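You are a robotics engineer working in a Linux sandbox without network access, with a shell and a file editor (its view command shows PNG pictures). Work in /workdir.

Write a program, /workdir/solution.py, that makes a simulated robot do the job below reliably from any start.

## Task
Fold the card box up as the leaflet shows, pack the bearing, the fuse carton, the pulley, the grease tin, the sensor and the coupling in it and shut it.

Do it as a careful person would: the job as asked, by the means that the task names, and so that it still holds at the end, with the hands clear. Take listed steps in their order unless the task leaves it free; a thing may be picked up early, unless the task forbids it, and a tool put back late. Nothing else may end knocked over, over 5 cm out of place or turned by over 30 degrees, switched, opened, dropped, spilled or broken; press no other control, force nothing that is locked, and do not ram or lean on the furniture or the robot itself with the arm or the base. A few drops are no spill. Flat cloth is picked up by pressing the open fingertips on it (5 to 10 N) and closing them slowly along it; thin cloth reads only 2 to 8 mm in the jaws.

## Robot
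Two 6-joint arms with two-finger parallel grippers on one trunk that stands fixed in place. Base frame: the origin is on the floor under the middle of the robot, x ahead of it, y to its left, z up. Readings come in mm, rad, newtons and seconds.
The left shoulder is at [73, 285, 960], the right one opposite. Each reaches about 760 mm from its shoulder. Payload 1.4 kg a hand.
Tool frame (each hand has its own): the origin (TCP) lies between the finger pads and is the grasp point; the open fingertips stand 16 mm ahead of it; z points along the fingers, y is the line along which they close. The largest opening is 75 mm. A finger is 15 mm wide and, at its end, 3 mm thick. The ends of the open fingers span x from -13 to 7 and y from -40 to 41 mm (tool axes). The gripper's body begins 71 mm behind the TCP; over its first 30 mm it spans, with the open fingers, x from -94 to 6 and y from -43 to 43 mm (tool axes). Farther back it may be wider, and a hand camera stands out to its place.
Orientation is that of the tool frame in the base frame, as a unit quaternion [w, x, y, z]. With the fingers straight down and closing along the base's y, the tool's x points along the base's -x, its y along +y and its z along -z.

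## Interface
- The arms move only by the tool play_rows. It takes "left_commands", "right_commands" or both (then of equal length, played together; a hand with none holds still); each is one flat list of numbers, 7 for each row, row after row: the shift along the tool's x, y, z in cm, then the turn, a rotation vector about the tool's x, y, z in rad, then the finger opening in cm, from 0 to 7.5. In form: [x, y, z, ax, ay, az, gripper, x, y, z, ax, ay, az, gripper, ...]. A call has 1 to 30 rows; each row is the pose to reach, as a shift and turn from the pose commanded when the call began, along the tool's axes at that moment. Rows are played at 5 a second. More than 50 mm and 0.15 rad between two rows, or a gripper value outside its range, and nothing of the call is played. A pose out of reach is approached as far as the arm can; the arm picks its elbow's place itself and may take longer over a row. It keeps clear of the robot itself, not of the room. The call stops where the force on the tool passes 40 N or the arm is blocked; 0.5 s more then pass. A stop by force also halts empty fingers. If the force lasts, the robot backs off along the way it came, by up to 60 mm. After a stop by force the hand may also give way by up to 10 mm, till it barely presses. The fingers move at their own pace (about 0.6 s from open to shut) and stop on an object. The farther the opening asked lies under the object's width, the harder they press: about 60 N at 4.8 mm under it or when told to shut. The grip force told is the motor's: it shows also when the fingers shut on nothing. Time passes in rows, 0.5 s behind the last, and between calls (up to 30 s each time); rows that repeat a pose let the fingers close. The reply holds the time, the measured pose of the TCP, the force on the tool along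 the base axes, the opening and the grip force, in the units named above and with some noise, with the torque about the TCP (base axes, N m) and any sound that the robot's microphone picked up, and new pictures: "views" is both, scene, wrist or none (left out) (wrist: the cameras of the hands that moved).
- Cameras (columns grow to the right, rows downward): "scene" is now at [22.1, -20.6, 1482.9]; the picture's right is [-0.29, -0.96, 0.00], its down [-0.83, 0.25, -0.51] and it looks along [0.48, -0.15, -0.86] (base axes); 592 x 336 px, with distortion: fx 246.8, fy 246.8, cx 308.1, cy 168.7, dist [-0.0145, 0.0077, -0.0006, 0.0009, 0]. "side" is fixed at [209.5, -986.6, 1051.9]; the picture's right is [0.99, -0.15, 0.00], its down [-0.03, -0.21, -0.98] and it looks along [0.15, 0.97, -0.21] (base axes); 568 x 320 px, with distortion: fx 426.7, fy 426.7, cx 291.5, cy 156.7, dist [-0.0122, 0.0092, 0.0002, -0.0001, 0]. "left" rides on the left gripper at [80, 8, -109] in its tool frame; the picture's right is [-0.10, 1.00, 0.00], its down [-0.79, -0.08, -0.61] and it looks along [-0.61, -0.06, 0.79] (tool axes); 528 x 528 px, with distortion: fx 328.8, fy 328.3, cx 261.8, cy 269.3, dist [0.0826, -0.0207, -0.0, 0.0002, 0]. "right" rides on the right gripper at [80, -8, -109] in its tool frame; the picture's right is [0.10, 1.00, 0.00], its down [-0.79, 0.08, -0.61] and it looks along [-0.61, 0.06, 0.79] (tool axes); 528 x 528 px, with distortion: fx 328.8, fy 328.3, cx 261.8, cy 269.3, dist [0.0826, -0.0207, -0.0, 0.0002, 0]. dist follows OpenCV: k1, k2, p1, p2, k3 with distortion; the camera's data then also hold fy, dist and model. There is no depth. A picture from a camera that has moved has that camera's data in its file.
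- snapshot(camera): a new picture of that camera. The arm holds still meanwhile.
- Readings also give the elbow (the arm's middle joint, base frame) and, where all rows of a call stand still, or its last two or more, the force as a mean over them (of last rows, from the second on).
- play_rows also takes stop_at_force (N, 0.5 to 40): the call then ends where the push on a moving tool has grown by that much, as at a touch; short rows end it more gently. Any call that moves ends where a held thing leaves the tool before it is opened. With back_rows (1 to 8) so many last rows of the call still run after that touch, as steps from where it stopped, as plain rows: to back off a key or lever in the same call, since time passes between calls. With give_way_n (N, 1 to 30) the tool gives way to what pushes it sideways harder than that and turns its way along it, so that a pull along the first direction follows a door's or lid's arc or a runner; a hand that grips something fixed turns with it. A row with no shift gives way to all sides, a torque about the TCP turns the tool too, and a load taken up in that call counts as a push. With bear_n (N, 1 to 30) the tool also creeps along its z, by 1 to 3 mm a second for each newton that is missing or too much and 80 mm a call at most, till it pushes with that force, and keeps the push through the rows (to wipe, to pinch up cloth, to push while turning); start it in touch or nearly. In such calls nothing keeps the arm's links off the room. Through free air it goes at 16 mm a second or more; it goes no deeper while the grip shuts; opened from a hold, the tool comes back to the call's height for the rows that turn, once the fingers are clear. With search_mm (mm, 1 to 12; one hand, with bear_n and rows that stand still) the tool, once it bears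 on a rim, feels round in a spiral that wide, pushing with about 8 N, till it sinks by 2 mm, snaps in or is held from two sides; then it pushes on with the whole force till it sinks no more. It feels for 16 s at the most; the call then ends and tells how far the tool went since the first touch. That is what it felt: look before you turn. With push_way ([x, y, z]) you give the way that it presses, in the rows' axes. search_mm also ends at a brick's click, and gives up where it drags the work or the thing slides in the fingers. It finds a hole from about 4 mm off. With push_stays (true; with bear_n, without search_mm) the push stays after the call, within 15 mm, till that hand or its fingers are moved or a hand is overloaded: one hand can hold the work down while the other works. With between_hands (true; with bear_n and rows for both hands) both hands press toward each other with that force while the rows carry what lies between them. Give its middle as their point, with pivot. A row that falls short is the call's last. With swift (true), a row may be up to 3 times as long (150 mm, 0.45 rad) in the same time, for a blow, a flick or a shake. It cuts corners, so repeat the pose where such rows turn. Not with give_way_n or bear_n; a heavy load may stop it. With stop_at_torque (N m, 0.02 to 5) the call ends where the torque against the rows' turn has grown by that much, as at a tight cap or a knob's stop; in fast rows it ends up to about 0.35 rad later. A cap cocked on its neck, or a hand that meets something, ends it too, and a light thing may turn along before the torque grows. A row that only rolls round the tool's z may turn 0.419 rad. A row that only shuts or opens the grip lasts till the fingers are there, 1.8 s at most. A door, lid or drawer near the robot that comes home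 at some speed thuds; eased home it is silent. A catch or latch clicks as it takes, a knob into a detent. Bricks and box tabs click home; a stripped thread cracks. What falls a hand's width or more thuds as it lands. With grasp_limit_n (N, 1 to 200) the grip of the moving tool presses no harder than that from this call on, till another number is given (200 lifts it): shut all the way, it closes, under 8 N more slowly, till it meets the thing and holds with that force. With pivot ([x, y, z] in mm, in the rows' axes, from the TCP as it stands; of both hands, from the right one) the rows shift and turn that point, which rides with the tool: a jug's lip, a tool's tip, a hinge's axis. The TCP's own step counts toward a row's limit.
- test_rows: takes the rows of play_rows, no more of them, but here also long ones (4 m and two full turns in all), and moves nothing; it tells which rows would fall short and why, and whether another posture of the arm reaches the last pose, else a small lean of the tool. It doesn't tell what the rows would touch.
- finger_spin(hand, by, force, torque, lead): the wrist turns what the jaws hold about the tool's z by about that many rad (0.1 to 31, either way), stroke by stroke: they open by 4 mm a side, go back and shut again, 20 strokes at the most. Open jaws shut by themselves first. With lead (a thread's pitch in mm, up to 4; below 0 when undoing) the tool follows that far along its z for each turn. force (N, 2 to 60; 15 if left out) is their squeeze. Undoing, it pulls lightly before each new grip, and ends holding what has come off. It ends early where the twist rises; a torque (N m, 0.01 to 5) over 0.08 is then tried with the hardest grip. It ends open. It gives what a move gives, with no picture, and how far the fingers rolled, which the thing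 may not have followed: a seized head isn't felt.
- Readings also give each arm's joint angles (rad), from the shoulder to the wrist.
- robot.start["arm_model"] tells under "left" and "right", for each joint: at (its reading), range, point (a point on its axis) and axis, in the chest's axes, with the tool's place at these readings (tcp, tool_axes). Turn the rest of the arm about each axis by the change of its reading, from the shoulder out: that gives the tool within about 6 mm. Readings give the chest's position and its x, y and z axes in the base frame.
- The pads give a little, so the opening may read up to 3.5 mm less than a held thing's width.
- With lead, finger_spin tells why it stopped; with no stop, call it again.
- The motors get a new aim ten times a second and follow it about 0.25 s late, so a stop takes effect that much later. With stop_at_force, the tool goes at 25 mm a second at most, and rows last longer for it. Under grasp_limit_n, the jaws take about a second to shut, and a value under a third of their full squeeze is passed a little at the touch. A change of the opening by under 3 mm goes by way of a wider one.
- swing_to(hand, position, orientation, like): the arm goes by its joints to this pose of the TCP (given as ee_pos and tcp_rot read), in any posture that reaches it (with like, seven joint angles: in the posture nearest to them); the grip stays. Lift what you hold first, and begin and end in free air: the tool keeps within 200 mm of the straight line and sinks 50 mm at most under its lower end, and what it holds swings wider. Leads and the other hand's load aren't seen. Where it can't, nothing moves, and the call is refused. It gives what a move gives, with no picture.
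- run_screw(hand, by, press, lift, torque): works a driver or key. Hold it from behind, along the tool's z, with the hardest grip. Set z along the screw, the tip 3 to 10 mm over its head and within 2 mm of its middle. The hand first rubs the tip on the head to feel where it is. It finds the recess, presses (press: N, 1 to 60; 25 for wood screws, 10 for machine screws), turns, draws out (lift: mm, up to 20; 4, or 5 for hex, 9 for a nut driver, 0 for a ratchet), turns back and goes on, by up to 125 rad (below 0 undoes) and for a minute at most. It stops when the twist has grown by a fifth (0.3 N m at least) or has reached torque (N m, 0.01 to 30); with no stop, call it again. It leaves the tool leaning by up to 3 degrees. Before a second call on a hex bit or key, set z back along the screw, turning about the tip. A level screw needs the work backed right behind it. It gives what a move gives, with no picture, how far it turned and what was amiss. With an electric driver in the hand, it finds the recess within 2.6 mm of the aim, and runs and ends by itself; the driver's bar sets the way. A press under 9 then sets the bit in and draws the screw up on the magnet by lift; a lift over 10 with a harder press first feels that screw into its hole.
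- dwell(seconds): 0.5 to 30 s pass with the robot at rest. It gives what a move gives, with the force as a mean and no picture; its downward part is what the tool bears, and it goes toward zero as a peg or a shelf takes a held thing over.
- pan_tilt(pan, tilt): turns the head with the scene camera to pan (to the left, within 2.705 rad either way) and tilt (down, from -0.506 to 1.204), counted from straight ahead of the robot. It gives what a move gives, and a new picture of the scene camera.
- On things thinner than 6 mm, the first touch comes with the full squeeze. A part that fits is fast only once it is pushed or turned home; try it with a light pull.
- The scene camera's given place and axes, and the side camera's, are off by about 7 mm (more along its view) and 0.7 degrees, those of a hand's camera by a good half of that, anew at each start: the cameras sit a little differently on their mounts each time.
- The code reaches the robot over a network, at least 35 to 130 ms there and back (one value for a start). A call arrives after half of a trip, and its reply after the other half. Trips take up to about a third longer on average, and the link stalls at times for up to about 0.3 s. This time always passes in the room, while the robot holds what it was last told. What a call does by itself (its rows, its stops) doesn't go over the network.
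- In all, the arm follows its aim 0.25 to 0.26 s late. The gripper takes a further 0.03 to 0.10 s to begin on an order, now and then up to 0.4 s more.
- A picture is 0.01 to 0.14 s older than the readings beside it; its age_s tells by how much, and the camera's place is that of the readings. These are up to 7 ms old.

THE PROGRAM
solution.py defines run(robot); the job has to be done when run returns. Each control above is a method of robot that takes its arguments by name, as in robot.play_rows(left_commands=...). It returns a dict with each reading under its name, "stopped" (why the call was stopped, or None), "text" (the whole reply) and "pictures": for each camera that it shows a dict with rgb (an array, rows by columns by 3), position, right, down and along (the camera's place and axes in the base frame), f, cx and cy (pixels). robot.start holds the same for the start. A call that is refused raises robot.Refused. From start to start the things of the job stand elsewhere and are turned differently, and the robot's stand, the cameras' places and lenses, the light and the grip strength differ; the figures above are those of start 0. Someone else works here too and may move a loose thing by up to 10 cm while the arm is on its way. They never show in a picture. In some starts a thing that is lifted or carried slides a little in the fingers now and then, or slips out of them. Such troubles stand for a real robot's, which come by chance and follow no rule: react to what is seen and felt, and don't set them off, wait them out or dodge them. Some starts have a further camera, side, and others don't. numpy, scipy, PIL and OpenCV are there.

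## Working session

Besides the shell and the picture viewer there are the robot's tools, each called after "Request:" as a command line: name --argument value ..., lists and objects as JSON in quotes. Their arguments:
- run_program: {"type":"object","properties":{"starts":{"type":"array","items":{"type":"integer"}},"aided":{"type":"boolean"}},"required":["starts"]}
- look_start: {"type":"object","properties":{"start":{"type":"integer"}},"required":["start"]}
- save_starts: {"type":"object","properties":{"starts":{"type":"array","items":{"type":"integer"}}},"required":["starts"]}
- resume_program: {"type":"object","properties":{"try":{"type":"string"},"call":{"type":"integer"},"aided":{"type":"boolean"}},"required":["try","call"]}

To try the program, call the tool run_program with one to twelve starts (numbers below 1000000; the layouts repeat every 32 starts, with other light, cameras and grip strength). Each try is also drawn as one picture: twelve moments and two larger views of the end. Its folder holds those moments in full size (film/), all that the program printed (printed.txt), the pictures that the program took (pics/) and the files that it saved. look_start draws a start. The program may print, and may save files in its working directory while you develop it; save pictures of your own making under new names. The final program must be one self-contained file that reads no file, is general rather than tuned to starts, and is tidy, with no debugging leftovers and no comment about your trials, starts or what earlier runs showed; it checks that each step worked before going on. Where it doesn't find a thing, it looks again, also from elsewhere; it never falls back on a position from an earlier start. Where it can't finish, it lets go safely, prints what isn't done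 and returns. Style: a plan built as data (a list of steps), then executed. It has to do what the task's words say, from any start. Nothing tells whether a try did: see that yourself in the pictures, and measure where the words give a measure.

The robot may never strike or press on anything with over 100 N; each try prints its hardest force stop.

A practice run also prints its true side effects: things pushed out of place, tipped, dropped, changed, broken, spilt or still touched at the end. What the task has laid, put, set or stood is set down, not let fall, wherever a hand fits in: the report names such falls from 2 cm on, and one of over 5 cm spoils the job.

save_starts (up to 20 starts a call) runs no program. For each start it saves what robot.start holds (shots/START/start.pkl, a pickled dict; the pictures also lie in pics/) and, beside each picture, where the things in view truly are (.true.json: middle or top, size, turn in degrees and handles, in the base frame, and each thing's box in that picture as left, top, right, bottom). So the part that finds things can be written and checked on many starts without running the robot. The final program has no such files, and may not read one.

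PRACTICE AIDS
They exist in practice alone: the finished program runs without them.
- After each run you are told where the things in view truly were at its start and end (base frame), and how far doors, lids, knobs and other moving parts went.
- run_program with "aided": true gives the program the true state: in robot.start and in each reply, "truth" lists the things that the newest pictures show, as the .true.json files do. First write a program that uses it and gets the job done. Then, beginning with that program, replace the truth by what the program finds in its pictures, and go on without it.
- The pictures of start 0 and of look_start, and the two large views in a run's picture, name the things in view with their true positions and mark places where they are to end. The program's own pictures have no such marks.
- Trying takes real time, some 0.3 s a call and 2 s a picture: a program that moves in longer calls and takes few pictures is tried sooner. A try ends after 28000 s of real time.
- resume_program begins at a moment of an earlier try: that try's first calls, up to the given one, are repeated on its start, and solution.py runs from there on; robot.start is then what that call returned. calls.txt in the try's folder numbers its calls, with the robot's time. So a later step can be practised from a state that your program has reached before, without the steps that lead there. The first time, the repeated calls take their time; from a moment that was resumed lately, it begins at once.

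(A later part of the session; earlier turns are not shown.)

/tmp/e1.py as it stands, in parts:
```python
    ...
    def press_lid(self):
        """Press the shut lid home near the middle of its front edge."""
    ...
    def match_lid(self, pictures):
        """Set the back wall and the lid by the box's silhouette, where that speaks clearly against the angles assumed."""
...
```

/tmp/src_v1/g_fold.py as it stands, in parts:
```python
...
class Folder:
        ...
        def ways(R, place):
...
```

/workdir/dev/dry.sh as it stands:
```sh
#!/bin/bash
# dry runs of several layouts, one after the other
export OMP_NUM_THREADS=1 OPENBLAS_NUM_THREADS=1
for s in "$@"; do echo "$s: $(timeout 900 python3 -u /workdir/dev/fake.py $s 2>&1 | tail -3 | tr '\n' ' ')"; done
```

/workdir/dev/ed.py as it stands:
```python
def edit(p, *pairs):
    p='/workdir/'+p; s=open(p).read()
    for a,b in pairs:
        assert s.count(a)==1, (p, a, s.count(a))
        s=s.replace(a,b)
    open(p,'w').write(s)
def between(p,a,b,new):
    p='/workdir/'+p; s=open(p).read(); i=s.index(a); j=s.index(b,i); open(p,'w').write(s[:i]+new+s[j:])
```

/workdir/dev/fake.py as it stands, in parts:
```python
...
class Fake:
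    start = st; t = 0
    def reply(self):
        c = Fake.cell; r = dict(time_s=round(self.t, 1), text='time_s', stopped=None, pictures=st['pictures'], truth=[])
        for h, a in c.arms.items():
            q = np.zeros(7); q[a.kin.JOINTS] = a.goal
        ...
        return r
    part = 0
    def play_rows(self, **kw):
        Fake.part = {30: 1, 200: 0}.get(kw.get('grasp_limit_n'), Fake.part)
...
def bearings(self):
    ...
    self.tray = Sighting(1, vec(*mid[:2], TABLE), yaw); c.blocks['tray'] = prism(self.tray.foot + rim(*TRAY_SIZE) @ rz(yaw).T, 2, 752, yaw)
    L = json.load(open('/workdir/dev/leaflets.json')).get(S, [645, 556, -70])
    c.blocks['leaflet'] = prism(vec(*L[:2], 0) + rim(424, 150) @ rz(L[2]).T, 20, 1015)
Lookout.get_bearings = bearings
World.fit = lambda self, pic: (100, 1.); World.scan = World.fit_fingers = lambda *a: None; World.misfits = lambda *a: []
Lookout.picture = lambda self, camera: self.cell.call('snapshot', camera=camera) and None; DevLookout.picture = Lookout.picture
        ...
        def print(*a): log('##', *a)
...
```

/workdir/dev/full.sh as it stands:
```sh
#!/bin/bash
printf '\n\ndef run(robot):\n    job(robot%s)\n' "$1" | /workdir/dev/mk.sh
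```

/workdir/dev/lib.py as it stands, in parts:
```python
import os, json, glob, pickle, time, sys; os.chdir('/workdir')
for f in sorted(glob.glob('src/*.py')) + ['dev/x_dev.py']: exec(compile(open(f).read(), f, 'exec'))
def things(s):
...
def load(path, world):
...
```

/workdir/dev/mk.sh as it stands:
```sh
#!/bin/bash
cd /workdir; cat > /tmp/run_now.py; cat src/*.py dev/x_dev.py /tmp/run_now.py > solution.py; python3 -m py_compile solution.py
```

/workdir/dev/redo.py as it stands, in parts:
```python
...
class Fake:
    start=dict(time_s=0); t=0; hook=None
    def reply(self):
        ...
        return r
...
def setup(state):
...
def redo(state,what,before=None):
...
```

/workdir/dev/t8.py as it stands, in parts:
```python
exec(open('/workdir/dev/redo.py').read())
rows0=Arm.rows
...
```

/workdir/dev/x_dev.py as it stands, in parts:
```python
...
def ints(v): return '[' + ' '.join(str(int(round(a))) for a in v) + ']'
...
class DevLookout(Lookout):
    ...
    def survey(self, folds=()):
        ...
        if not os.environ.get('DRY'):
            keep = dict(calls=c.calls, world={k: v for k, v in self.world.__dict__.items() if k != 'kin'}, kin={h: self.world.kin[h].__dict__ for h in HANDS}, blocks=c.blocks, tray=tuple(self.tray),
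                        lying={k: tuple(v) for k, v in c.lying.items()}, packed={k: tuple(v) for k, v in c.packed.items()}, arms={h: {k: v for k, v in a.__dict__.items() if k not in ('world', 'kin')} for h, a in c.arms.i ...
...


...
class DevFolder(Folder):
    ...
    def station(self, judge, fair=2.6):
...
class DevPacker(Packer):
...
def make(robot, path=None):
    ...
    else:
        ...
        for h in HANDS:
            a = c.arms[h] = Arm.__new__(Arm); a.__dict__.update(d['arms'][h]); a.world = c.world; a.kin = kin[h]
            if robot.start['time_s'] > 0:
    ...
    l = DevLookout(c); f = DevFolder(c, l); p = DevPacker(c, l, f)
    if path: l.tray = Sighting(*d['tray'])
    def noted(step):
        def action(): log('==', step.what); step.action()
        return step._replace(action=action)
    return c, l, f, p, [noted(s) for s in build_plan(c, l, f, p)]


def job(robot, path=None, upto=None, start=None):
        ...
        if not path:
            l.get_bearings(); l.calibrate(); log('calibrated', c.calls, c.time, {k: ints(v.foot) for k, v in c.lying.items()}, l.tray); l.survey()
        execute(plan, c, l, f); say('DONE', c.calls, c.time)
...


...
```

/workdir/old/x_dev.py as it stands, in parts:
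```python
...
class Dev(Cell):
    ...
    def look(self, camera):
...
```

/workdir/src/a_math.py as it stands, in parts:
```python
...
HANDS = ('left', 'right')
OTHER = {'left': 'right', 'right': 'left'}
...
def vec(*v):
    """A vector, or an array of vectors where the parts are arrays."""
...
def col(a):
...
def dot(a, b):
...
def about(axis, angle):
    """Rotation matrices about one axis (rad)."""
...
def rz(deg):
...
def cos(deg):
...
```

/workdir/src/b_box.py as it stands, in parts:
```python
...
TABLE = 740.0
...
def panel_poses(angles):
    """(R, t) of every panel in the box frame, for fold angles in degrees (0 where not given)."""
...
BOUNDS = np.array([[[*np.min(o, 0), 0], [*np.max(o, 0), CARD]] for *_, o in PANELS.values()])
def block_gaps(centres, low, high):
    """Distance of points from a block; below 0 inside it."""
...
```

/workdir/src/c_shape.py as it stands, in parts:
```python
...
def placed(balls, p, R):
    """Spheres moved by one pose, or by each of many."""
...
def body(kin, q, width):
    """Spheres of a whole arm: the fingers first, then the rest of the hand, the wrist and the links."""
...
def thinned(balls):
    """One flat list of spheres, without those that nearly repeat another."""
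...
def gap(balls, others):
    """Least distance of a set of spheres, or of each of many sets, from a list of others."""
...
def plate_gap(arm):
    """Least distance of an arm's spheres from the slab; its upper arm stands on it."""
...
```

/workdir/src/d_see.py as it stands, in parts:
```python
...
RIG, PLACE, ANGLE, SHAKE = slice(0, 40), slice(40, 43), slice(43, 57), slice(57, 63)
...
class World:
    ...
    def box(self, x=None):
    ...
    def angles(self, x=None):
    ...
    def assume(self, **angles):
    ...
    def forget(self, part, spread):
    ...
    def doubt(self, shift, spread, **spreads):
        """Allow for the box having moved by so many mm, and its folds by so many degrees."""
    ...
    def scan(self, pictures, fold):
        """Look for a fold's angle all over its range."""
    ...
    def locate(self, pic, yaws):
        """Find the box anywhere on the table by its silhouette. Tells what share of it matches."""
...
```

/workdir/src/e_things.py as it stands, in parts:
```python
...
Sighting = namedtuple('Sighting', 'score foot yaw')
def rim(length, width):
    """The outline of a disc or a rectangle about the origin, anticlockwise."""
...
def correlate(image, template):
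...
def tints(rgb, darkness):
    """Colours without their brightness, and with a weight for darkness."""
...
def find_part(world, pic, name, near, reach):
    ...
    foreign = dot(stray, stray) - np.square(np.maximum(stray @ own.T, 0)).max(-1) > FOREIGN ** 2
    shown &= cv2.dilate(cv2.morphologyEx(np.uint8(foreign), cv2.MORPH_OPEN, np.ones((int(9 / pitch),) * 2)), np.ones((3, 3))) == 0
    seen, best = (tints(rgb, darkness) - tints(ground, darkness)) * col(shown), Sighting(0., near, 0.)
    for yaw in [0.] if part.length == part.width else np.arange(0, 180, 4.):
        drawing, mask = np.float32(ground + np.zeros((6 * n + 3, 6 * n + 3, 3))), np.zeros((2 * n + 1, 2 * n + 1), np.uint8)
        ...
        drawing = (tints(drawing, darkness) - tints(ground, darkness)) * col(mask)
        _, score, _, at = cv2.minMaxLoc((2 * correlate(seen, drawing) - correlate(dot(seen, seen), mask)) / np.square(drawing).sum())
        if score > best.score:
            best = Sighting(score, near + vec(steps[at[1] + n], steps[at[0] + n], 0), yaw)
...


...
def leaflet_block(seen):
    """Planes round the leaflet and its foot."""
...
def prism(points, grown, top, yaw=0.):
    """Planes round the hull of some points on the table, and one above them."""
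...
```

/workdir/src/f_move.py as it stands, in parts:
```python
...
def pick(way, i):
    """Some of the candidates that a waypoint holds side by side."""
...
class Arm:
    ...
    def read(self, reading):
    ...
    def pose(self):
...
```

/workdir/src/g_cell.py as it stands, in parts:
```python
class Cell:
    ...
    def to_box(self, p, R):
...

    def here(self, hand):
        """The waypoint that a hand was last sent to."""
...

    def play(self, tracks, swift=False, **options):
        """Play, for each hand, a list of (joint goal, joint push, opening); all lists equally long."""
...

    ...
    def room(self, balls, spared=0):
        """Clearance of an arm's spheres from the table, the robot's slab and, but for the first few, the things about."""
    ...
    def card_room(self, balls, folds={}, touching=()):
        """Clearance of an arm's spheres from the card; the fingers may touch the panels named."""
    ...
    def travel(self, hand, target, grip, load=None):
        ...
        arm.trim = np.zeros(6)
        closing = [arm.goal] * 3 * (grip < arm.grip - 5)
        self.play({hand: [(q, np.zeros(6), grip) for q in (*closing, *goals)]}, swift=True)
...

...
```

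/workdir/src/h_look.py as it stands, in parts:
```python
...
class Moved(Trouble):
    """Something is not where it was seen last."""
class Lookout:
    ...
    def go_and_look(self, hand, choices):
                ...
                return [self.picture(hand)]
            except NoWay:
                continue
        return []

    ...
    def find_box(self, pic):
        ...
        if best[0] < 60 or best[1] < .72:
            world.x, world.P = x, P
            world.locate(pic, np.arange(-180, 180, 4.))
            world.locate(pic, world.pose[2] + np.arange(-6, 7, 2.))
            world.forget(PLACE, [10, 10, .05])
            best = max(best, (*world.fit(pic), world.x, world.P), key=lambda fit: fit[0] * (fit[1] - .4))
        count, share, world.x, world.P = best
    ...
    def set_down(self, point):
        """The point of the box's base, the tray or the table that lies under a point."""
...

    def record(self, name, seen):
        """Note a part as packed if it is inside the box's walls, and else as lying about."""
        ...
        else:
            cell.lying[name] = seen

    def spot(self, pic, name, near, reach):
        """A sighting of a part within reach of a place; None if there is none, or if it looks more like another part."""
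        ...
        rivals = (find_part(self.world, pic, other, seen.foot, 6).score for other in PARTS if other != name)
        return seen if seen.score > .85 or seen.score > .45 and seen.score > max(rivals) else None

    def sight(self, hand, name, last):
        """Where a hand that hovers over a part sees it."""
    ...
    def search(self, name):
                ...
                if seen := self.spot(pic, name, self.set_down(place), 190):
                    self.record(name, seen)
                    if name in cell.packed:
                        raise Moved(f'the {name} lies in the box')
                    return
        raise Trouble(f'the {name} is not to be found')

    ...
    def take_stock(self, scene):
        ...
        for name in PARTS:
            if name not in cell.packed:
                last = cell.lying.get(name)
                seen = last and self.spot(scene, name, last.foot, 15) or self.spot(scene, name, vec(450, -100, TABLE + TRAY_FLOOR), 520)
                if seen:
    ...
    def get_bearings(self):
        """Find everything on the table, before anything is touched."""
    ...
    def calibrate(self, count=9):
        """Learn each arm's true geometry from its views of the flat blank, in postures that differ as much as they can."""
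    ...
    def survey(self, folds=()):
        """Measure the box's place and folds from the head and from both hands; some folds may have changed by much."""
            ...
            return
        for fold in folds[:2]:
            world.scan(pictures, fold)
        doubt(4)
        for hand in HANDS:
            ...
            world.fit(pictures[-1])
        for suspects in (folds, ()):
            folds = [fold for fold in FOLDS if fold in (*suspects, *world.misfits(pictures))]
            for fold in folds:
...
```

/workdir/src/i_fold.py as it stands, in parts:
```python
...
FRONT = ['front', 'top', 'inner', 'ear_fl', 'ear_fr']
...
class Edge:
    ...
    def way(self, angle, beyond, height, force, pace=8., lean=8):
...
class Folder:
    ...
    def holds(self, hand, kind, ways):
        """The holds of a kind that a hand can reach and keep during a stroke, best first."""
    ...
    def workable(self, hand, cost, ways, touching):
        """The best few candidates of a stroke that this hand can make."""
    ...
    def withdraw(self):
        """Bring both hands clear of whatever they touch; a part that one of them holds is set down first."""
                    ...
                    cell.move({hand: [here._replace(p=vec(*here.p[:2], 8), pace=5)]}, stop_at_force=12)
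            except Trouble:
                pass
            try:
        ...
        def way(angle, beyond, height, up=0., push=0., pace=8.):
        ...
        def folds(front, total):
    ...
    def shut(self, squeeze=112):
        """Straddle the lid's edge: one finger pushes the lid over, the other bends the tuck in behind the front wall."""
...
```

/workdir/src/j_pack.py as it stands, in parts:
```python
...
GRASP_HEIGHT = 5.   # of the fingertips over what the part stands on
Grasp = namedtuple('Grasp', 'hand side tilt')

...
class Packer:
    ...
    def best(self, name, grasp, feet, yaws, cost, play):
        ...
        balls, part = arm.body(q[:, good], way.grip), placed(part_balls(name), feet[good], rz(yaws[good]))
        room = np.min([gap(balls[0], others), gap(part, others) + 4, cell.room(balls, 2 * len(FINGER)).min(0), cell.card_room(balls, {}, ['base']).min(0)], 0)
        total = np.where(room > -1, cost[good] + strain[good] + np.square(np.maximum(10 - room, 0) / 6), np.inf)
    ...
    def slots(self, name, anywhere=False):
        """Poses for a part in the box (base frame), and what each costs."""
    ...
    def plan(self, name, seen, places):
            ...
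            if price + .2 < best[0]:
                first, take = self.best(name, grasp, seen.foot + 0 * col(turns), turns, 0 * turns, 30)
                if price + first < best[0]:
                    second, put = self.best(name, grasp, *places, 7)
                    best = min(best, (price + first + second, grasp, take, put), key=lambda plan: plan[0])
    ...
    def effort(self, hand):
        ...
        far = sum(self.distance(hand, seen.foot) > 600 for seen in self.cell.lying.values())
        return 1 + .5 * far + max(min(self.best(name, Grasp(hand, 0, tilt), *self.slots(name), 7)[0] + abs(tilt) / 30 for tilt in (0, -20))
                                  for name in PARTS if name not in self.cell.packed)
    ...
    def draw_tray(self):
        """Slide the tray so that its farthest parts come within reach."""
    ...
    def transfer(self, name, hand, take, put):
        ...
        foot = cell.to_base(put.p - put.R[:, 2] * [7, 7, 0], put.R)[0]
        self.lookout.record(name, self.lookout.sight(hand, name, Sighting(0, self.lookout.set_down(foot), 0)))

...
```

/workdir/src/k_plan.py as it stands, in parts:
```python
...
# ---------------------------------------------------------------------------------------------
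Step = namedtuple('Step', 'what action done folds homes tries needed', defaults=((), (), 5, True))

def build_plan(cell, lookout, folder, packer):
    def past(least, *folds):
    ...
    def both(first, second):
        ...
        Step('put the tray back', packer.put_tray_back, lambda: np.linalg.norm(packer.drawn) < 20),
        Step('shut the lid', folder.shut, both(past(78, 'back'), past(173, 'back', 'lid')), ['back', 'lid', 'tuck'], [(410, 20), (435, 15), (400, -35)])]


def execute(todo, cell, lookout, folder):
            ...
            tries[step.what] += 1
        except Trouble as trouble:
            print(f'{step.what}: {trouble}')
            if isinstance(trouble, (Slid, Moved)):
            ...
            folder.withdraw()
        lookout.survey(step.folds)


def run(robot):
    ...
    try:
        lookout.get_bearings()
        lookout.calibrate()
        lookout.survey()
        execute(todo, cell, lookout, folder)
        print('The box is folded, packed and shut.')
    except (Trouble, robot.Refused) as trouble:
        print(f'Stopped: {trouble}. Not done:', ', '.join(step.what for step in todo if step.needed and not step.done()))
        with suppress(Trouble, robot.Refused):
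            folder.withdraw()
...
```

```bash
cd /workdir && ls /tmp/ed.py && rm /tmp/ed.py; PYTHONPATH=dev python3 /tmp/e1.py && cat > /tmp/e2.py <<'EOF'
from ed import *
L='src/h_look.py'
between('src/g_cell.py',"    def here(self, hand):","    def play(self","")
edit(L,
("            except NoWay:\n                continue","            except Trouble:\n                continue"),
("""            world.x, world.P = x, P
            world.locate(pic, np.arange(-180, 180, 4.))
""","""            lids = [dict(back=back, lid=lid) for back, lid in ((40, 15), (55, 30), (65, 50), (90, 50))] * (world.angles(x)['back'] > 20)
            options = []
            for lid in ({}, *lids):
                world.x, world.P = x.copy(), P
                world.assume(**lid)
                options.append((world.locate(pic, np.arange(-180, 180, 4.)) / (1.1 if lid else 1), world.x, lid))
            _, world.x, lid = max(options, key=lambda option: option[0])
            world.doubt(10, .7, **dict.fromkeys(lid, 8))
"""),
("            world.forget(PLACE, [10, 10, .05])\n",""),
("""        for fold in folds[:2]:
            world.scan(pictures, fold)
""","""        if 'lid' in folds:
            world.match_lid(pictures)
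        for fold in folds[:2]:
            world.scan(pictures, fold)
"""),
("""        for suspects in (folds, ()):
""","""        if 'lid' in folds:
            world.match_lid(pictures)
        for suspects in (folds, ()):
"""),
("seen.score > .45 and","seen.score > .4 and"),
)
between(L,"    def record(self","    def spot(",'''    def record(self, name, seen, laid=False):
        """Note a part as packed if it was laid into the box and is clear of the walls there, and else as lying about."""
        cell, foot = self.cell, self.cell.to_box(seen.foot, rz(0))[0]
        cell.lying.pop(name, None)
        cell.packed.pop(name, None)
        if laid and (abs(foot[:2]) < (78, 62)).all():
            cell.packed[name] = Sighting(seen.score, foot, seen.yaw - self.world.pose[2])
        else:
            cell.lying[name] = seen

''')
edit(L,("""                    self.record(name, seen)
                    if name in cell.packed:
                        raise Moved(f'the {name} lies in the box')
                    return
""","""                    return self.record(name, seen)
"""),
("""                        self.record(name, seen)
                        del missing[name]""","""                        self.record(name, seen, laid=True)
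                        del missing[name]"""),
("is clear of the walls there, and","is still there, and"),
("""            if name not in cell.packed:
                last = cell.lying.get(name)
""","""            if name not in cell.packed:
                last = cell.lying.get(name)
"""))
edit('src/e_things.py',
("""    shown &= cv2.dilate(cv2.morphologyEx(np.uint8(foreign), cv2.MORPH_OPEN, np.ones((int(9 / pitch),) * 2)), np.ones((3, 3))) == 0
    seen, best = (tints(rgb, darkness) - tints(ground, darkness)) * col(shown), Sighting(0., near, 0.)
""","""    foreign = cv2.dilate(cv2.morphologyEx(np.uint8(foreign), cv2.MORPH_OPEN, np.ones((int(9 / pitch),) * 2)), np.ones((3, 3))) > 0
    views, best = [(tints(rgb, darkness) - tints(ground, darkness)) * col(used) for used in (shown, shown & ~foreign)], Sighting(0., near, 0.)
"""),
("""        _, score, _, at = cv2.minMaxLoc((2 * correlate(seen, drawing) - correlate(dot(seen, seen), mask)) / np.square(drawing).sum())
""","""        matches = [2 * correlate(seen, drawing) - correlate(dot(seen, seen), mask) for seen in views]
        _, score, _, at = cv2.minMaxLoc(np.maximum(*matches) / np.square(drawing).sum())
"""))
P='src/j_pack.py'
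edit(P,
("gap(part, others) + 4, cell.room","gap(part, others) + 4 + 99 * (play > PUT_PLAY), cell.room"),
("""                first, take = self.best(name, grasp, seen.foot + 0 * col(turns), turns, 0 * turns, 30)
""","""                first, take = min((self.best(name, grasp, seen.foot + 0 * col(turns), turns, 0 * turns + toll, play)
                                   for play, toll in ((30, 0), (14, .8))), key=lambda option: option[0])
"""),
("self.best(name, grasp, *places, 7)","self.best(name, grasp, *places, PUT_PLAY)"),
("*self.slots(name), 7)[0]","*self.slots(name), PUT_PLAY)[0]"),
("Grasp = namedtuple","PUT_PLAY = 7        # mm by which the fingers open to leave a part in the box\nGrasp = namedtuple"),
("""                cell.lying[name] = seen
                return self.draw_tray()
""","""                self.lookout.record(name, seen, laid=True)
                return name in cell.packed or self.draw_tray()
"""),
("self.lookout.sight(hand, name, Sighting(0, self.lookout.set_down(foot), 0)))","self.lookout.sight(hand, name, Sighting(0, self.lookout.set_down(foot), 0)), laid=True)"),
)
K='src/k_plan.py'
edit(K,("""both(past(78, 'back'), past(173, 'back', 'lid')), ['back', 'lid', 'tuck'], [(410, 20), (435, 15), (400, -35)])]
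""","""both(past(78, 'back'), past(160, 'back', 'lid')), ['back', 'lid', 'tuck'], [(410, 20), (435, 15), (400, -35)], 6),
        Step('press the lid home', folder.press_lid, both(lambda: folder.pressed, past(171, 'back', 'lid')), ['back', 'lid'], (), 3)]


def patiently(look, folder, tries=3):
    """Take a look; if that goes wrong, bring the hands clear and begin it again."""
    for _ in range(tries - 1):
        try:
            return look()
        except MISHAPS as trouble:
            print(f'looking: {trouble}')
            folder.withdraw()
    look()
"""),
("        except Trouble as trouble:\n            print(f'{step.what}","        except MISHAPS as trouble:\n            print(f'{step.what}"),
("        lookout.survey(step.folds)\n","        patiently(partial(lookout.survey, step.folds), folder)\n"),
("""        lookout.get_bearings()
        lookout.calibrate()
        lookout.survey()
""","""        for look in (lookout.get_bearings, lookout.calibrate, lookout.survey):
            patiently(look, folder)
"""),
("    except (Trouble, robot.Refused) as trouble:","    except MISHAPS as trouble:"),
("with suppress(Trouble, robot.Refused):","with suppress(*MISHAPS):"),
("Step = namedtuple(","MISHAPS = (Trouble, ValueError, IndexError)     # the last two come of a choice among no candidates\nStep = namedtuple("),
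)
edit('dev/x_dev.py',
("blocks=c.blocks, tray=tuple(self.tray),","blocks=c.blocks, tray=tuple(self.tray), leaflet=self.leaflet and tuple(self.leaflet), drawn=c.packer.drawn, counted=self.counted,"),
("    if path: l.tray = Sighting(*d['tray'])\n","    c.packer = p\n    if path: l.tray = Sighting(*d['tray']); l.leaflet = d.get('leaflet') and Sighting(*d['leaflet']); p.drawn = d.get('drawn', p.drawn); l.counted = d.get('counted', 0)\n"),
("a.__dict__.update(d['arms'][h]);","a.__dict__.update({'adrift': False, **d['arms'][h]});"),
("        def action(): log('==', step.what); step.action()\n","        def action():\n            log('==', step.what)\n            try: step.action()\n            except (ValueError, IndexError): import traceback; log('#### BUG', traceback.format_exc()); raise\n"),
("""            l.get_bearings(); l.calibrate(); log(""","""            patiently(l.get_bearings, f); patiently(l.calibrate, f); log("""),
("l.tray); l.survey()","l.tray, l.leaflet); patiently(l.survey, f)"),
)
edit('dev/fake.py',("    start = st; t = 0\n","    start = st; t = 0; Refused = KeyboardInterrupt\n"),
("""    L = json.load(open('/workdir/dev/leaflets.json')).get(S, [645, 556, -70])
    c.blocks['leaflet'] = prism(vec(*L[:2], 0) + rim(424, 150) @ rz(L[2]).T, 20, 1015)
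""","""    L = {0:(665,530,-74),4:(635,580,-95),5:(690,540,-94),7:(540,580,-88),9:(525,529,-87),11:(645,520,-95),13:(640,625,-109),17:(710,665,-75),18:(514,505,-105),20:(650,540,-71),21:(645,535,-105),26:(640,490,-102)}.get(int(S), (645, 556, -90))
    c.blocks['leaflet'] = leaflet_block(Sighting(1, vec(*L[:2], TABLE), L[2]))
"""),("World.scan = World.fit_fingers","World.match_lid = World.scan = World.fit_fingers"))
edit('dev/redo.py',("t=0; hook=None","t=0; hook=None; Refused=KeyboardInterrupt"))
EOF
PYTHONPATH=dev python3 /tmp/e2.py && dev/full.sh && cat > dev/t12.py <<'EOF'
exec(open('/workdir/dev/redo.py').read())
VERB=True
import re
for s in (32,39,41,45,58):
    L=open(f'runs/075_start{s}/log.txt').read(); n=re.findall(r'SURVEY (\d+).*\n== shut the lid\n(?:  station.*\n)*> \d+ \w+ p \[-?\d+ 2',L)[0]
    print(s,n); os.chdir('/tmp/redo')
    def log(*a):
        t=' '.join(map(str,a))
        if t.startswith(('>','  station')): print(t[:200])
    c,l,f,p=redo(f'075_start{s}/state_{n}.pkl','shut the lid'); f.press_lid(); os.chdir('/workdir')
EOF
python3 dev/t12.py
```

```text
/tmp/ed.py  File "/tmp/e2.py", line 87
    ""","""both(past(78, 'back'), past(160, 'back', 'lid')), ['back', 'lid', 'tuck'], [(410, 20), (435, 15), (400, -35)], 6),
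        ^^^^^^^^^^^^^^^^^^^^^^^^^^^^^^^^^^^^^^^^^^^^^^^^^^^^^^^^^^^^^^^^^^^^^^^^^^^^^^^^^^^^^^^^^^^^^^^^^^^^^^^^^^^^^^^^^^^^^
SyntaxError: invalid syntax. Perhaps you forgot a comma?
python3.13: can't open file '/workdir/dev/t12.py': [Errno 2] No such file or directory
```

```bash
cd /workdir && python3 - <<'EOF'
s=open('/tmp/e2.py').read()
s=s.replace('''""","""both(past(78, 'back'), past(160''','''""",\'\'\'both(past(78, 'back'), past(160''').replace('''    look()
"""),''','''    look()
\'\'\'),''')
open('/tmp/e2.py','w').write(s)
EOF
PYTHONPATH=dev python3 /tmp/e2.py && dev/full.sh; cat > dev/t12.py <<'EOF'
exec(open('/workdir/dev/redo.py').read())
VERB=True
import re
for s in (32,39,41,45,58):
    L=open(f'runs/075_start{s}/log.txt').read(); n=re.findall(r'SURVEY (\d+).*\n== shut the lid\n(?:  station.*\n)*> \d+ \w+ p \[-?\d+ 2',L)[0]
    print(s,n); os.chdir('/tmp/redo')
    def log(*a):
        t=' '.join(map(str,a))
        if t.startswith(('>','  station')): print(t[:200])
    c,l,f,p=redo(f'075_start{s}/state_{n}.pkl','shut the lid'); f.press_lid(); os.chdir('/workdir')
EOF
python3 dev/t12.py
```

```text
32 629
  station [383 90 -33]inf [398 90 -33]inf [413 90 20]inf [398 90 -40]inf [398 45 -33]inf [398 135 -33]inf [443 90 12]inf [413 45 20]inf [413 135 20]inf [398 45 -40]inf [398 135 -40]inf [443 45 12]inf 
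## there is no place for the box where the arms can do it
  station [383 90 -33]0.2 1 0.0s
> 629 left p [0 -48 107] z [0 0 -100] x [-100 0 0]Traceback (most recent call last):
  File "/workdir/dev/t12.py", line 10, in <module>
    c,l,f,p=redo(f'075_start{s}/state_{n}.pkl','shut the lid'); f.press_lid(); os.chdir('/workdir')
                                                                ~~~~~~~~~~~^^
  File "src/i_fold.py", line 725, in press_lid
  File "src/i_fold.py", line 267, in begin
  File "dev/x_dev.py", line 75, in engage
  File "src/i_fold.py", line 279, in engage
  File "src/g_cell.py", line 216, in reach
  File "src/g_cell.py", line 203, in travel
TypeError: can't multiply sequence by non-int of type 'numpy.bool'
```

```bash
cd /workdir && cat > /tmp/e3.py <<'EOF'
from ed import *
edit('src/g_cell.py',("closing = [arm.goal] * 3 * (grip < arm.grip - 5)","closing = [arm.goal] * 3 if grip < arm.grip - 5 else []"))
edit('src/h_look.py',("lids = [dict(back=back, lid=lid) for back, lid in ((40, 15), (55, 30), (65, 50), (90, 50))] * (world.angles(x)['back'] > 20)",
"lids = [dict(back=back, lid=lid) for back, lid in ((40, 15), (55, 30), (65, 50), (90, 50)) if world.angles(x)['back'] > 20]"))
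EOF
PYTHONPATH=dev python3 /tmp/e3.py; cat > dev/t13.py <<'EOF'
exec(open('/workdir/dev/redo.py').read())
c,l,f,p,plan=setup('075_start32/state_629.pkl')
class Stop(Exception): pass
def begin(stroke):
    global S; S=stroke; raise Stop
f.begin=begin
try: f.shut()
except Stop: pass
for pose in ([383,90,-33],[413,135,20]):
  c.world.pose=pose
  opts=sorted((o for h in HANDS for o in f.workable(h,S.cost,S.ways,S.touching)),key=lambda o:o[0])
  print(pose,[(o[1],round(o[0],1)) for o in opts][:20])
  price,hand,i,q,push=opts[0]; other=OTHER[hand]; these=[pick(w,i) for w in S.ways[:S.held]]
  H=f.holds(other,f.corners,these); print('holds',len(H.cost), H.cost[:5])
  swept=thinned(np.array([c.arms[hand].body(a,w.grip) for a,w in zip(q,these)]))
  g=gap(H.balls,swept); rm=c.room(H.balls); pl=plate_gap(body(c.world.kin[other],H.told,0)).min(1)
  cr=np.array([c.card_room(H.balls,w.folds,H.touching) for w in these])
  for k in np.argsort(H.cost+np.maximum(14-g,0))[:12]: print(round(H.cost[k],2),ints(H.way.p[k]),ints(H.way.R[k][:,2]*100),ints(H.way.R[k][:,0]*100),'gap',round(g[k]),'room',round(rm[k]),'plate',round(pl[k]),'card',ints(cr[-6:,k]),round(cr[:,k].min()))
EOF
python3 dev/t13.py
```

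```text
[383, 90, -33] [('left', np.float64(0.3)), ('left', np.float64(0.5)), ('left', np.float64(0.6)), ('left', np.float64(0.9)), ('left', np.float64(0.9)), ('left', np.float64(1.0)), ('left', np.float64(1.0)), ('left', np.float64(1.1)), ('left', np.float64(1.1)), ('left', np.float64(1.2)), ('left', np.float64(1.2)), ('left', np.float64(1.2)), ('left', np.float64(1.3)), ('left', np.float64(1.3)), ('left', np.float64(1.6)), ('left', np.float64(1.6)), ('left', np.float64(1.8)), ('left', np.float64(1.8)), ('left', np.float64(1.8)), ('left', np.float64(1.8))]
holds 207 [0.  0.1 0.1 0.2 0.2]
0.24 [-80 -67 56] [51 51 -69] [76 11 64] gap 15 room -54 plate -73 card [20 6 5 6 0 0] 0
0.31 [80 -67 55] [-57 27 -78] [-46 68 57] gap 17 room 38 plate 170 card [19 5 4 5 -2 -2] -2
0.49 [80 -67 56] [-65 30 -69] [-36 68 64] gap 34 room 33 plate 164 card [22 6 5 6 -2 -2] -2
0.5 [81 -69 54] [-44 44 -78] [-87 -42 26] gap 16 room 64 plate 143 card [17 7 5 9 -1 1] -1
0.66 [79 -70 55] [-65 30 -69] [-73 -51 46] gap 20 room 52 plate 137 card [21 8 7 8 -1 2] -1
0.66 [-81 -66 55] [30 65 -69] [89 8 46] gap 17 room -45 plate -67 card [21 6 5 9 0 0] 0
0.67 [81 -69 55] [-51 51 -69] [-84 -47 27] gap 28 room 52 plate 145 card [22 9 8 11 -2 1] -2
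0.75 [81 -71 54] [-57 27 -78] [-67 -69 26] gap 21 room 70 plate 141 card [19 9 6 9 -1 2] -1
0.83 [83 -70 54] [-44 44 -78] [-78 -63 9] gap 22 room 76 plate 143 card [18 8 8 11 -1 1] -1
0.92 [82 -68 55] [-30 65 -69] [-95 -16 27] gap 20 room 52 plate 113 card [21 5 7 11 -1 1] -1
0.92 [81 -71 55] [-65 30 -69] [-63 -73 27] gap 28 room 64 plate 134 card [23 11 9 11 -1 2] -1
1.0 [85 -69 54] [-44 44 -78] [-63 -78 -9] gap 17 room 84 plate 150 card [18 10 9 10 1 0] 0
[413, 135, 20] [('left', np.float64(0.4)), ('left', np.float64(0.6)), ('left', np.float64(0.6)), ('left', np.float64(0.6)), ('left', np.float64(0.6)), ('left', np.float64(0.9)), ('left', np.float64(1.1)), ('left', np.float64(1.1)), ('left', np.float64(1.1)), ('left', np.float64(1.1)), ('left', np.float64(1.1)), ('left', np.float64(1.3)), ('left', np.float64(1.3)), ('left', np.float64(1.3)), ('left', np.float64(1.3)), ('left', np.float64(1.4)), ('left', np.float64(1.6)), ('left', np.float64(1.6)), ('left', np.float64(1.8)), ('left', np.float64(1.8))]
holds 114 [0.2 0.3 0.4 0.4 0.5]
0.41 [-83 -65 55] [51 51 -69] [-23 86 46] gap 16 room 52 plate 63 card [21 6 6 6 -3 0] -3
0.66 [-85 -64 55] [30 65 -69] [-51 73 46] gap 18 room 52 plate 79 card [19 6 6 7 -3 -3] -3
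0.67 [-84 -66 55] [51 51 -69] [-47 84 27] gap 16 room 63 plate 41 card [21 7 7 7 -2 -2] -2
0.75 [-86 -66 54] [27 57 -78] [-69 67 26] gap 15 room 76 plate 66 card [13 3 7 7 -2 -2] -2
0.92 [-86 -66 55] [30 65 -69] [-73 63 27] gap 23 room 64 plate 63 card [19 6 8 8 -3 -2] -3
1.25 [-86 -68 54] [30 65 -69] [-86 50 9] gap 18 room 72 plate 56 card [20 6 11 11 -3 1] -3
1.0 [-85 -68 54] [51 51 -69] [-64 76 9] gap 11 room 52 plate 29 card [23 9 9 9 -1 0] -1
0.92 [-83 -67 55] [65 30 -69] [-16 95 27] gap 11 room 54 plate 30 card [19 5 5 5 -3 -1] -3
1.42 [-84 -70 54] [30 65 -69] [-94 34 -9] gap 11 room 73 plate 57 card [20 5 10 12 -1 2] -1
0.5 [-84 -66 54] [44 44 -78] [-42 87 26] gap 9 room 66 plate 50 card [16 5 5 5 -2 -2] -2
1.18 [-84 -70 54] [51 51 -69] [-76 64 -9] gap 8 room 48 plate 23 card [22 7 11 11 -1 2] -1
1.25 [-84 -69 54] [65 30 -69] [-34 94 9] gap 6 room 45 plate 14 card [21 7 7 7 -1 0] -1
```

```bash
cd /workdir && cat > /tmp/e3.py <<'EOF'
from ed import *
edit('src/i_fold.py',("- 4 * out * col(np.maximum(cos(roll), 0))","- 1.5 * out * col(np.maximum(cos(roll), 0))"),("[*FRONT, 'side_r', 'side_l']\n","[*FRONT, 'side_r', 'side_l', 'tuck']\n"))
EOF
PYTHONPATH=dev python3 /tmp/e3.py; python3 dev/t12.py
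```

```text
32 629
  station [383 90 -33]inf [398 90 -33]inf [413 90 20]inf [398 90 -40]inf [398 45 -33]inf [398 135 -33]inf [443 90 12]inf [413 45 20]inf [413 135 20]inf [398 45 -40]inf [398 135 -40]inf [443 45 12]inf 
## there is no place for the box where the arms can do it
  station [383 90 -33]0.2 1 0.0s
> 629 left p [0 -48 107] z [0 0 -100] x [-100 0 0]
39 677
  station [412 154 21]inf [412 94 21]inf [412 139 21]inf [442 94 14]inf [412 49 21]inf [427 139 14]inf [397 94 -31]inf [412 94 14]inf [442 94 21]inf [412 184 21]inf [442 49 14]inf [397 139 -31]inf 41 
## there is no place for the box where the arms can do it
  station [412 154 21]0.2 1 0.0s
> 677 left p [0 -48 107] z [0 0 -100] x [-50 87 0]
41 599
> 599 left p [0 -73 86] z [0 0 -100] x [-100 0 0]
  station [382 87 -32]inf [397 87 -32]inf [412 87 20]2.9 [397 87 -40]inf [442 87 13]3.1 [397 42 -32]inf [412 42 20]3.7 [397 42 -40]inf [442 42 13]3.6 9 10.3s
## the box had to be slid to a better place
  station [412 87 20]0.2 1 0.0s
> 604 left p [0 -48 107] z [0 0 -100] x [0 100 0]
45 598
  station [404 53 15]inf [434 83 15]inf [404 83 23]inf [434 38 15]inf [434 128 15]inf [404 83 -37]inf [404 38 23]inf [404 128 23]inf [434 83 8]inf [404 128 -37]inf [404 38 -37]inf [434 173 15]inf 41 2
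## there is no place for the box where the arms can do it
  station [404 53 15]0.3 1 0.0s
> 598 left p [0 -48 107] z [0 0 -100] x [87 50 0]
58 633
  station [403 99 -31]inf [403 84 -38]inf [403 99 -31]inf [433 84 14]inf [403 84 22]inf [403 129 -38]inf [433 129 14]inf [403 54 -31]inf [403 144 -31]inf [403 129 22]inf [403 39 22]inf [433 174 14]inf
## there is no place for the box where the arms can do it
  station [403 99 -31]0.2 1 0.0s
> 633 left p [0 -48 107] z [0 0 -100] x [-100 0 0]
```

```bash
cd /workdir && cat >> dev/t13.py <<'EOF'
  Rb,tb=c.world.box()
  for k in np.argsort(H.cost+np.maximum(14-g,0))[:3]:
    b=placed(H.balls[k,:-4],-tb@Rb,Rb.T)
    for w in these[-3:]:
        out={}
        for bounds,(name,(R,t)) in zip(BOUNDS,panel_poses({**c.world.angles(),**w.folds}).items()):
            d=block_gaps((b[:,:3]-t)@R,*bounds)-b[:,3]
            if d.min()<8: out[name]=(round(d.min()),ints(b[d.argmin()]))
        print('   ',w.folds,out)
  break
EOF
python3 dev/t13.py | tail -16
```

```text
0.66 [81 -71 55] [-65 30 -69] [-73 -51 46] gap 22 room 52 plate 136 card [23 10 10 10 -1 2] -1
0.66 [-82 -68 55] [30 65 -69] [89 8 46] gap 18 room -47 plate -68 card [24 10 10 10 0 2] 0
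0.66 [-81 -71 55] [65 30 -69] [73 -51 46] gap 14 room -42 plate -62 card [20 8 8 8 0 1] 0
0.67 [82 -70 55] [-51 51 -69] [-84 -47 27] gap 29 room 52 plate 145 card [25 12 12 12 -1 2] -1
0.75 [82 -72 54] [-57 27 -78] [-67 -69 26] gap 22 room 70 plate 141 card [20 10 10 10 -1 2] -1
0.83 [84 -70 54] [-44 44 -78] [-78 -63 9] gap 22 room 76 plate 143 card [23 11 11 11 0 2] 0
0.92 [82 -69 55] [-30 65 -69] [-95 -16 27] gap 21 room 52 plate 113 card [26 12 12 12 0 2] 0
    {'back': 90, 'lid': 64, 'tuck': 112} {'side_l': (1, '[-93 -75 53 2]'), 'ear_fl': (3, '[-93 -75 53 2]'), 'front': (0, '[-93 -75 53 2]'), 'top': (-1, '[-85 -71 54 2]'), 'inner': (1, '[-85 -71 54 2]'), 'wing_l': (8, '[-87 -73 68 2]')}
    {'back': 90, 'lid': 72, 'tuck': 112} {'side_l': (1, '[-93 -75 53 2]'), 'ear_fl': (3, '[-93 -75 53 2]'), 'front': (0, '[-93 -75 53 2]'), 'top': (-1, '[-85 -71 54 2]'), 'inner': (1, '[-85 -71 54 2]'), 'wing_l': (1, '[-86 -68 55 2]'), 'tuck': (6, '[-80 -67 60 2]')}
    {'back': 90, 'lid': 78, 'tuck': 108} {'side_l': (1, '[-93 -75 53 2]'), 'ear_fl': (3, '[-93 -75 53 2]'), 'front': (0, '[-93 -75 53 2]'), 'top': (-1, '[-85 -71 54 2]'), 'inner': (1, '[-85 -71 54 2]'), 'wing_l': (2, '[-86 -68 55 2]'), 'tuck': (2, '[-80 -67 60 2]')}
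    {'back': 90, 'lid': 64, 'tuck': 112} {'side_r': (2, '[92 -76 54 2]'), 'ear_fr': (4, '[92 -76 54 2]'), 'front': (1, '[92 -76 54 2]'), 'top': (-1, '[85 -70 54 2]'), 'inner': (1, '[85 -70 54 2]'), 'wing_r': (7, '[87 -71 68 2]')}
    {'back': 90, 'lid': 72, 'tuck': 112} {'side_r': (2, '[92 -76 54 2]'), 'ear_fr': (4, '[92 -76 54 2]'), 'front': (1, '[92 -76 54 2]'), 'top': (-1, '[85 -70 54 2]'), 'inner': (1, '[85 -70 54 2]'), 'wing_r': (-2, '[85 -66 62 2]'), 'tuck': (3, '[82 -64 58 2]')}
    {'back': 90, 'lid': 78, 'tuck': 108} {'side_r': (2, '[92 -76 54 2]'), 'ear_fr': (4, '[92 -76 54 2]'), 'front': (1, '[92 -76 54 2]'), 'top': (-1, '[85 -70 54 2]'), 'inner': (1, '[85 -70 54 2]'), 'lid': (8, '[91 -74 74 3]'), 'wing_r': (1, '[85 -66 62 2]'), 'tuck': (-1, '[82 -64 58 2]')}
    {'back': 90, 'lid': 64, 'tuck': 112} {'side_l': (1, '[-94 -72 54 2]'), 'ear_fl': (4, '[-85 -71 54 2]'), 'front': (3, '[-94 -72 54 2]'), 'top': (-1, '[-85 -71 54 2]'), 'inner': (1, '[-85 -71 54 2]')}
    {'back': 90, 'lid': 72, 'tuck': 112} {'side_l': (1, '[-94 -72 54 2]'), 'ear_fl': (4, '[-85 -71 54 2]'), 'front': (3, '[-94 -72 54 2]'), 'top': (-1, '[-85 -71 54 2]'), 'inner': (1, '[-85 -71 54 2]'), 'wing_l': (1, '[-86 -68 55 2]'), 'tuck': (8, '[-86 -68 55 2]')}
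    {'back': 90, 'lid': 78, 'tuck': 108} {'side_l': (1, '[-94 -72 54 2]'), 'ear_fl': (4, '[-85 -71 54 2]'), 'front': (3, '[-94 -72 54 2]'), 'top': (-1, '[-85 -71 54 2]'), 'inner': (1, '[-85 -71 54 2]'), 'wing_l': (3, '[-86 -68 55 2]'), 'tuck': (4, '[-86 -68 55 2]')}
```

```bash
cd /workdir && cat > /tmp/e3.py <<'EOF'
from ed import *
edit('src/i_fold.py',("[*FRONT, 'side_r', 'side_l', 'tuck']\n","[*FRONT, 'side_r', 'side_l', 'wing_r', 'wing_l', 'tuck']\n"))
EOF
PYTHONPATH=dev python3 /tmp/e3.py; python3 dev/t12.py | grep -v "0 -48 107\|0\.. 1 0.0s"; dev/full.sh; (dev/dry.sh 17 18 9 > /tmp/dryA.txt &  dev/dry.sh 4 7 0 > /tmp/dryB.txt; wait); cat /tmp/dryA.txt /tmp/dryB.txt
```

```text
32 629
  station [383 90 -33]1.2 1 1.0s
> 629 left p [0 209 180] z [21 0 -98] x [-98 0 -21] hold [82 -68 56] [-65 30 -69] [-36 68 64] -13
39 677
  station [412 154 21]1.1 1 0.7s
> 677 left p [0 210 177] z [0 0 -100] x [-100 0 0] hold [-84 -66 55] [51 51 -69] [-23 86 46] -13
41 599
  station [382 87 -32]1.2 1 0.8s
> 599 left p [0 205 184] z [21 0 -98] x [-98 0 -21] hold [82 -68 56] [-65 30 -69] [-36 68 64] -13
45 598
  station [404 53 15]2.2 1 1.0s
> 598 left p [0 210 178] z [20 -7 -98] x [-92 33 -21] hold [-84 -66 55] [51 51 -69] [-23 86 46] -13
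58 633
  station [403 99 -31]1.2 1 0.7s
> 633 left p [0 205 185] z [21 0 -98] x [-98 0 -21] hold [82 -68 56] [-65 30 -69] [-36 68 64] -13
Still running in the background as job /tmp/bash_jobs.1000/71a58b092925 (pid 14502).
```

```bash
cd /workdir; cat /tmp/dryA.txt /tmp/dryB.txt; for s in 17 4 18 7 9 0; do echo "-- $s"; grep "##\|FAILED" /tmp/dry$s/log.txt | cut -c1-120 | sort | uniq -c | sort -rn | head -8; done
```

```text
17: FAILED could not roll the front wall over the ears 343 786.0 cpu 211.29644799232483 
18: FAILED could not lift the left side 162 357.8 cpu 142.55168986320496 
9: DONE 548 1279.2 cpu 130.81801795959473 
4: DONE 593 1365.1 cpu 260.21621537208557 
7: DONE 574 1329.3 cpu 187.29818320274353 
0: DONE 561 1295.6 cpu 136.02704668045044 
-- 17
      6 ## roll the front wall over the ears: there is no place for the box where the arms can do it
      1 FAILED could not roll the front wall over the ears
      1 ## lift the right side: the box had to be slid to a better place
      1 ## fold the front right ear in: the box had to be slid to a better place
      1 ## fold the front left ear in: the box had to be slid to a better place
      1 ## fold the back right ear in: the box had to be slid to a better place
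-- 4
      1 ## roll the front wall over the ears: the box had to be slid to a better place
      1 ## raise the back wall: the box had to be slid to a better place
      1 ## lift the right side: the box had to be slid to a better place
      1 ## fold the front right ear in: the box had to be slid to a better place
      1 ## fold the front left ear in: the box had to be slid to a better place
      1 ## fold the back right ear in: the box had to be slid to a better place
      1 ## crease the front wall: the box had to be slid to a better place
      1 ## bend the tuck: the box had to be slid to a better place
-- 18
      7 ## lift the left side: no hand can slide the box
      2 ## lift the left side: the box had to be slid to a better place
      1 FAILED could not lift the left side
      1 ## looking: no free way for the left hand
-- 7
      1 ## roll the front wall over the ears: the box had to be slid to a better place
      1 ## raise the back wall: the box had to be slid to a better place
      1 ## pack the bearing: the box had to be slid to a better place
      1 ## lift the right side: the box had to be slid to a better place
      1 ## fold the front right ear in: the box had to be slid to a better place
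      1 ## fold the front left ear in: the box had to be slid to a better place
      1 ## bend the tuck: the box had to be slid to a better place
      1 ## bend the right wing: the box had to be slid to a better place
-- 9
      1 ## raise the back wall: the box had to be slid to a better place
      1 ## pack the bearing: the box had to be slid to a better place
      1 ## fold the front right ear in: the box had to be slid to a better place
      1 ## crease the front wall: the box had to be slid to a better place
      1 ## bend the tuck: the box had to be slid to a better place
      1 ## bend the right wing: the box had to be slid to a better place
-- 0
      1 ## roll the front wall over the ears: the box had to be slid to a better place
      1 ## pack the bearing: the box had to be slid to a better place
      1 ## lift the left side: the box had to be slid to a better place
      1 ## fold the front right ear in: the box had to be slid to a better place
      1 ## fold the back right ear in: the box had to be slid to a better place
      1 ## bend the tuck: the box had to be slid to a better place
      1 ## bend the right wing: the box had to be slid to a better place
```

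```bash
cd /workdir && grep "SURVEY\|==\|##\|station\|^>" /tmp/dry18/log.txt | cut -c1-230 | head -24; echo; grep "SURVEY\|==\|##\|station\|^>\|calib" /tmp/dry17/log.txt | cut -c1-260 | sed -n '1,3p;/crease the front/,$p' | head -22
```

```text
SURVEY 42 t 56 cpu 3 [415 20 25] None  lying 6 packed 0
== lift the right side
  station [415 20 25]2.9 [385 -10 25]2.5 [415 -10 25]3.9 [355 5 25]2.5 4 2.7s
> 42 left p [127 20 34] z [-12 -17 -98] x [-2 98 -17] hold [-36 0 5] [45 -12 -89] [19 -96 22] -19
SURVEY 66 t 121 cpu 10 [415 20 25] None side_r:20 lying 6 packed 0
== raise the right side
  station [415 20 25]2.1 1 1.1s
> 66 left p [158 0 47] z [-33 -47 -82] x [63 54 -56] hold [-36 22 3] [20 6 -98] [29 -96 0] -20
SURVEY 87 t 179 cpu 18 [415 20 25] None side_r:87 ear_fr:-14 ear_br:-14 lying 6 packed 0
== lift the left side
> 87 left p [93 25 86] z [-4 -47 -88] x [-2 88 -47]
  station [415 20 25]4.0 [400 80 -88]2.8 [415 95 -102]inf [400 35 -88]2.3 [415 50 -102]3.1 5 14.9s
## lift the left side: the box had to be slid to a better place
## looking: no free way for the left hand
SURVEY 100 t 211 cpu 43 [490 -40 30] None side_r:87 ear_fr:-14 ear_br:-14 lying 6 packed 0
== lift the left side
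> 100 left p [93 45 86] z [-4 -47 -88] x [-2 88 -47]
  station [490 -40 30]3.9 [400 80 -90]2.9 [400 35 -90]2.7 [385 35 -75]2.3 4 11.3s
## lift the left side: the box had to be slid to a better place
SURVEY 113 t 244 cpu 60 [505 -55 22] None side_r:87 ear_fr:-14 ear_br:-14 lying 6 packed 0
== lift the left side
  station [505 -55 22]4.6 [400 80 -90]2.9 [400 35 -90]2.7 [385 35 -75]2.3 4 8.3s
## lift the left side: no hand can slide the box
SURVEY 120 t 260 cpu 70 [505 -55 22] None side_r:87 ear_fr:-14 ear_br:-14 lying 6 packed 0

calibrated 41 55.3 {'bearing': '[683 -47 744]', 'fuse carton': '[647 36 744]', 'pulley': '[610 -79 744]', 'grease tin': '[574 3 744]', 'sensor': '[535 -108 744]', 'coupling': '[501 -29 744]'} Sighting(score=1, foot=array([591.7, -37.3, 740. ]), yaw=np.float64(
SURVEY 42 t 55 cpu 4 [461 240 -78] None  lying 6 packed 0
== lift the right side
== crease the front wall
  station [416 195 -70]0.3 1 0.1s
> 258 left p [92 -42 84] z [-5 0 -100] x [0 -100 0]
SURVEY 273 t 637 cpu 85 [416 195 -70] None side_r:87 side_l:87 ear_fr:87 ear_fl:87 ear_br:87 ear_bl:87 front:21 lying 6 packed 0
== raise the front wall
  station [416 195 -70]3.4 [431 225 -78]inf [431 210 -70]inf [401 195 -70]inf [401 225 -78]inf [461 180 -63]inf [431 165 -63]inf [461 225 -78]inf [416 300 -101]inf [401 135 -56]inf [461 300 -101]inf [401 180 -56]inf 41 22.8s
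> 273 left p [-15 -156 68] z [62 11 -78] x [-79 9 -61] hold [54 22 5] [-23 33 -91] [52 -75 -41] -15
SURVEY 301 t 701 cpu 109 [416 195 -70] None side_r:87 side_l:87 ear_fr:87 ear_fl:87 ear_br:87 ear_bl:87 front:44 top:52 lying 6 packed 0
== roll the front wall over the ears
  station [416 195 -70]inf [431 225 -78]inf [431 210 -70]inf [401 195 -70]inf [401 225 -78]inf [461 180 -63]inf [431 165 -63]inf [461 225 -78]inf [416 300 -101]inf [401 135 -56]inf [461 300 -101]inf [401 180 -56]inf 41 14.0s
## roll the front wall over the ears: there is no place for the box where the arms can do it
SURVEY 308 t 716 cpu 124 [416 195 -70] None side_r:87 side_l:87 ear_fr:87 ear_fl:87 ear_br:87 ear_bl:87 front:44 top:52 lying 6 packed 0
== roll the front wall over the ears
  station [416 195 -70]inf [431 225 -78]inf [431 210 -70]inf [401 195 -70]inf [401 225 -78]inf [461 180 -63]inf [431 165 -63]inf [461 225 -78]inf [416 300 -101]inf [401 135 -56]inf [461 300 -101]inf [401 180 -56]inf 41 17.1s
## roll the front wall over the ears: there is no place for the box where the arms can do it
SURVEY 315 t 730 cpu 142 [416 195 -70] None side_r:87 side_l:87 ear_fr:87 ear_fl:87 ear_br:87 ear_bl:87 front:44 top:52 lying 6 packed 0
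== roll the front wall over the ears
  station [416 195 -70]inf [431 225 -78]inf [431 210 -70]inf [401 195 -70]inf [401 225 -78]inf [461 180 -63]inf [431 165 -63]inf [461 225 -78]inf [416 300 -101]inf [401 135 -56]inf [461 300 -101]inf [401 180 -56]inf 41 13.5s
## roll the front wall over the ears: there is no place for the box where the arms can do it
```

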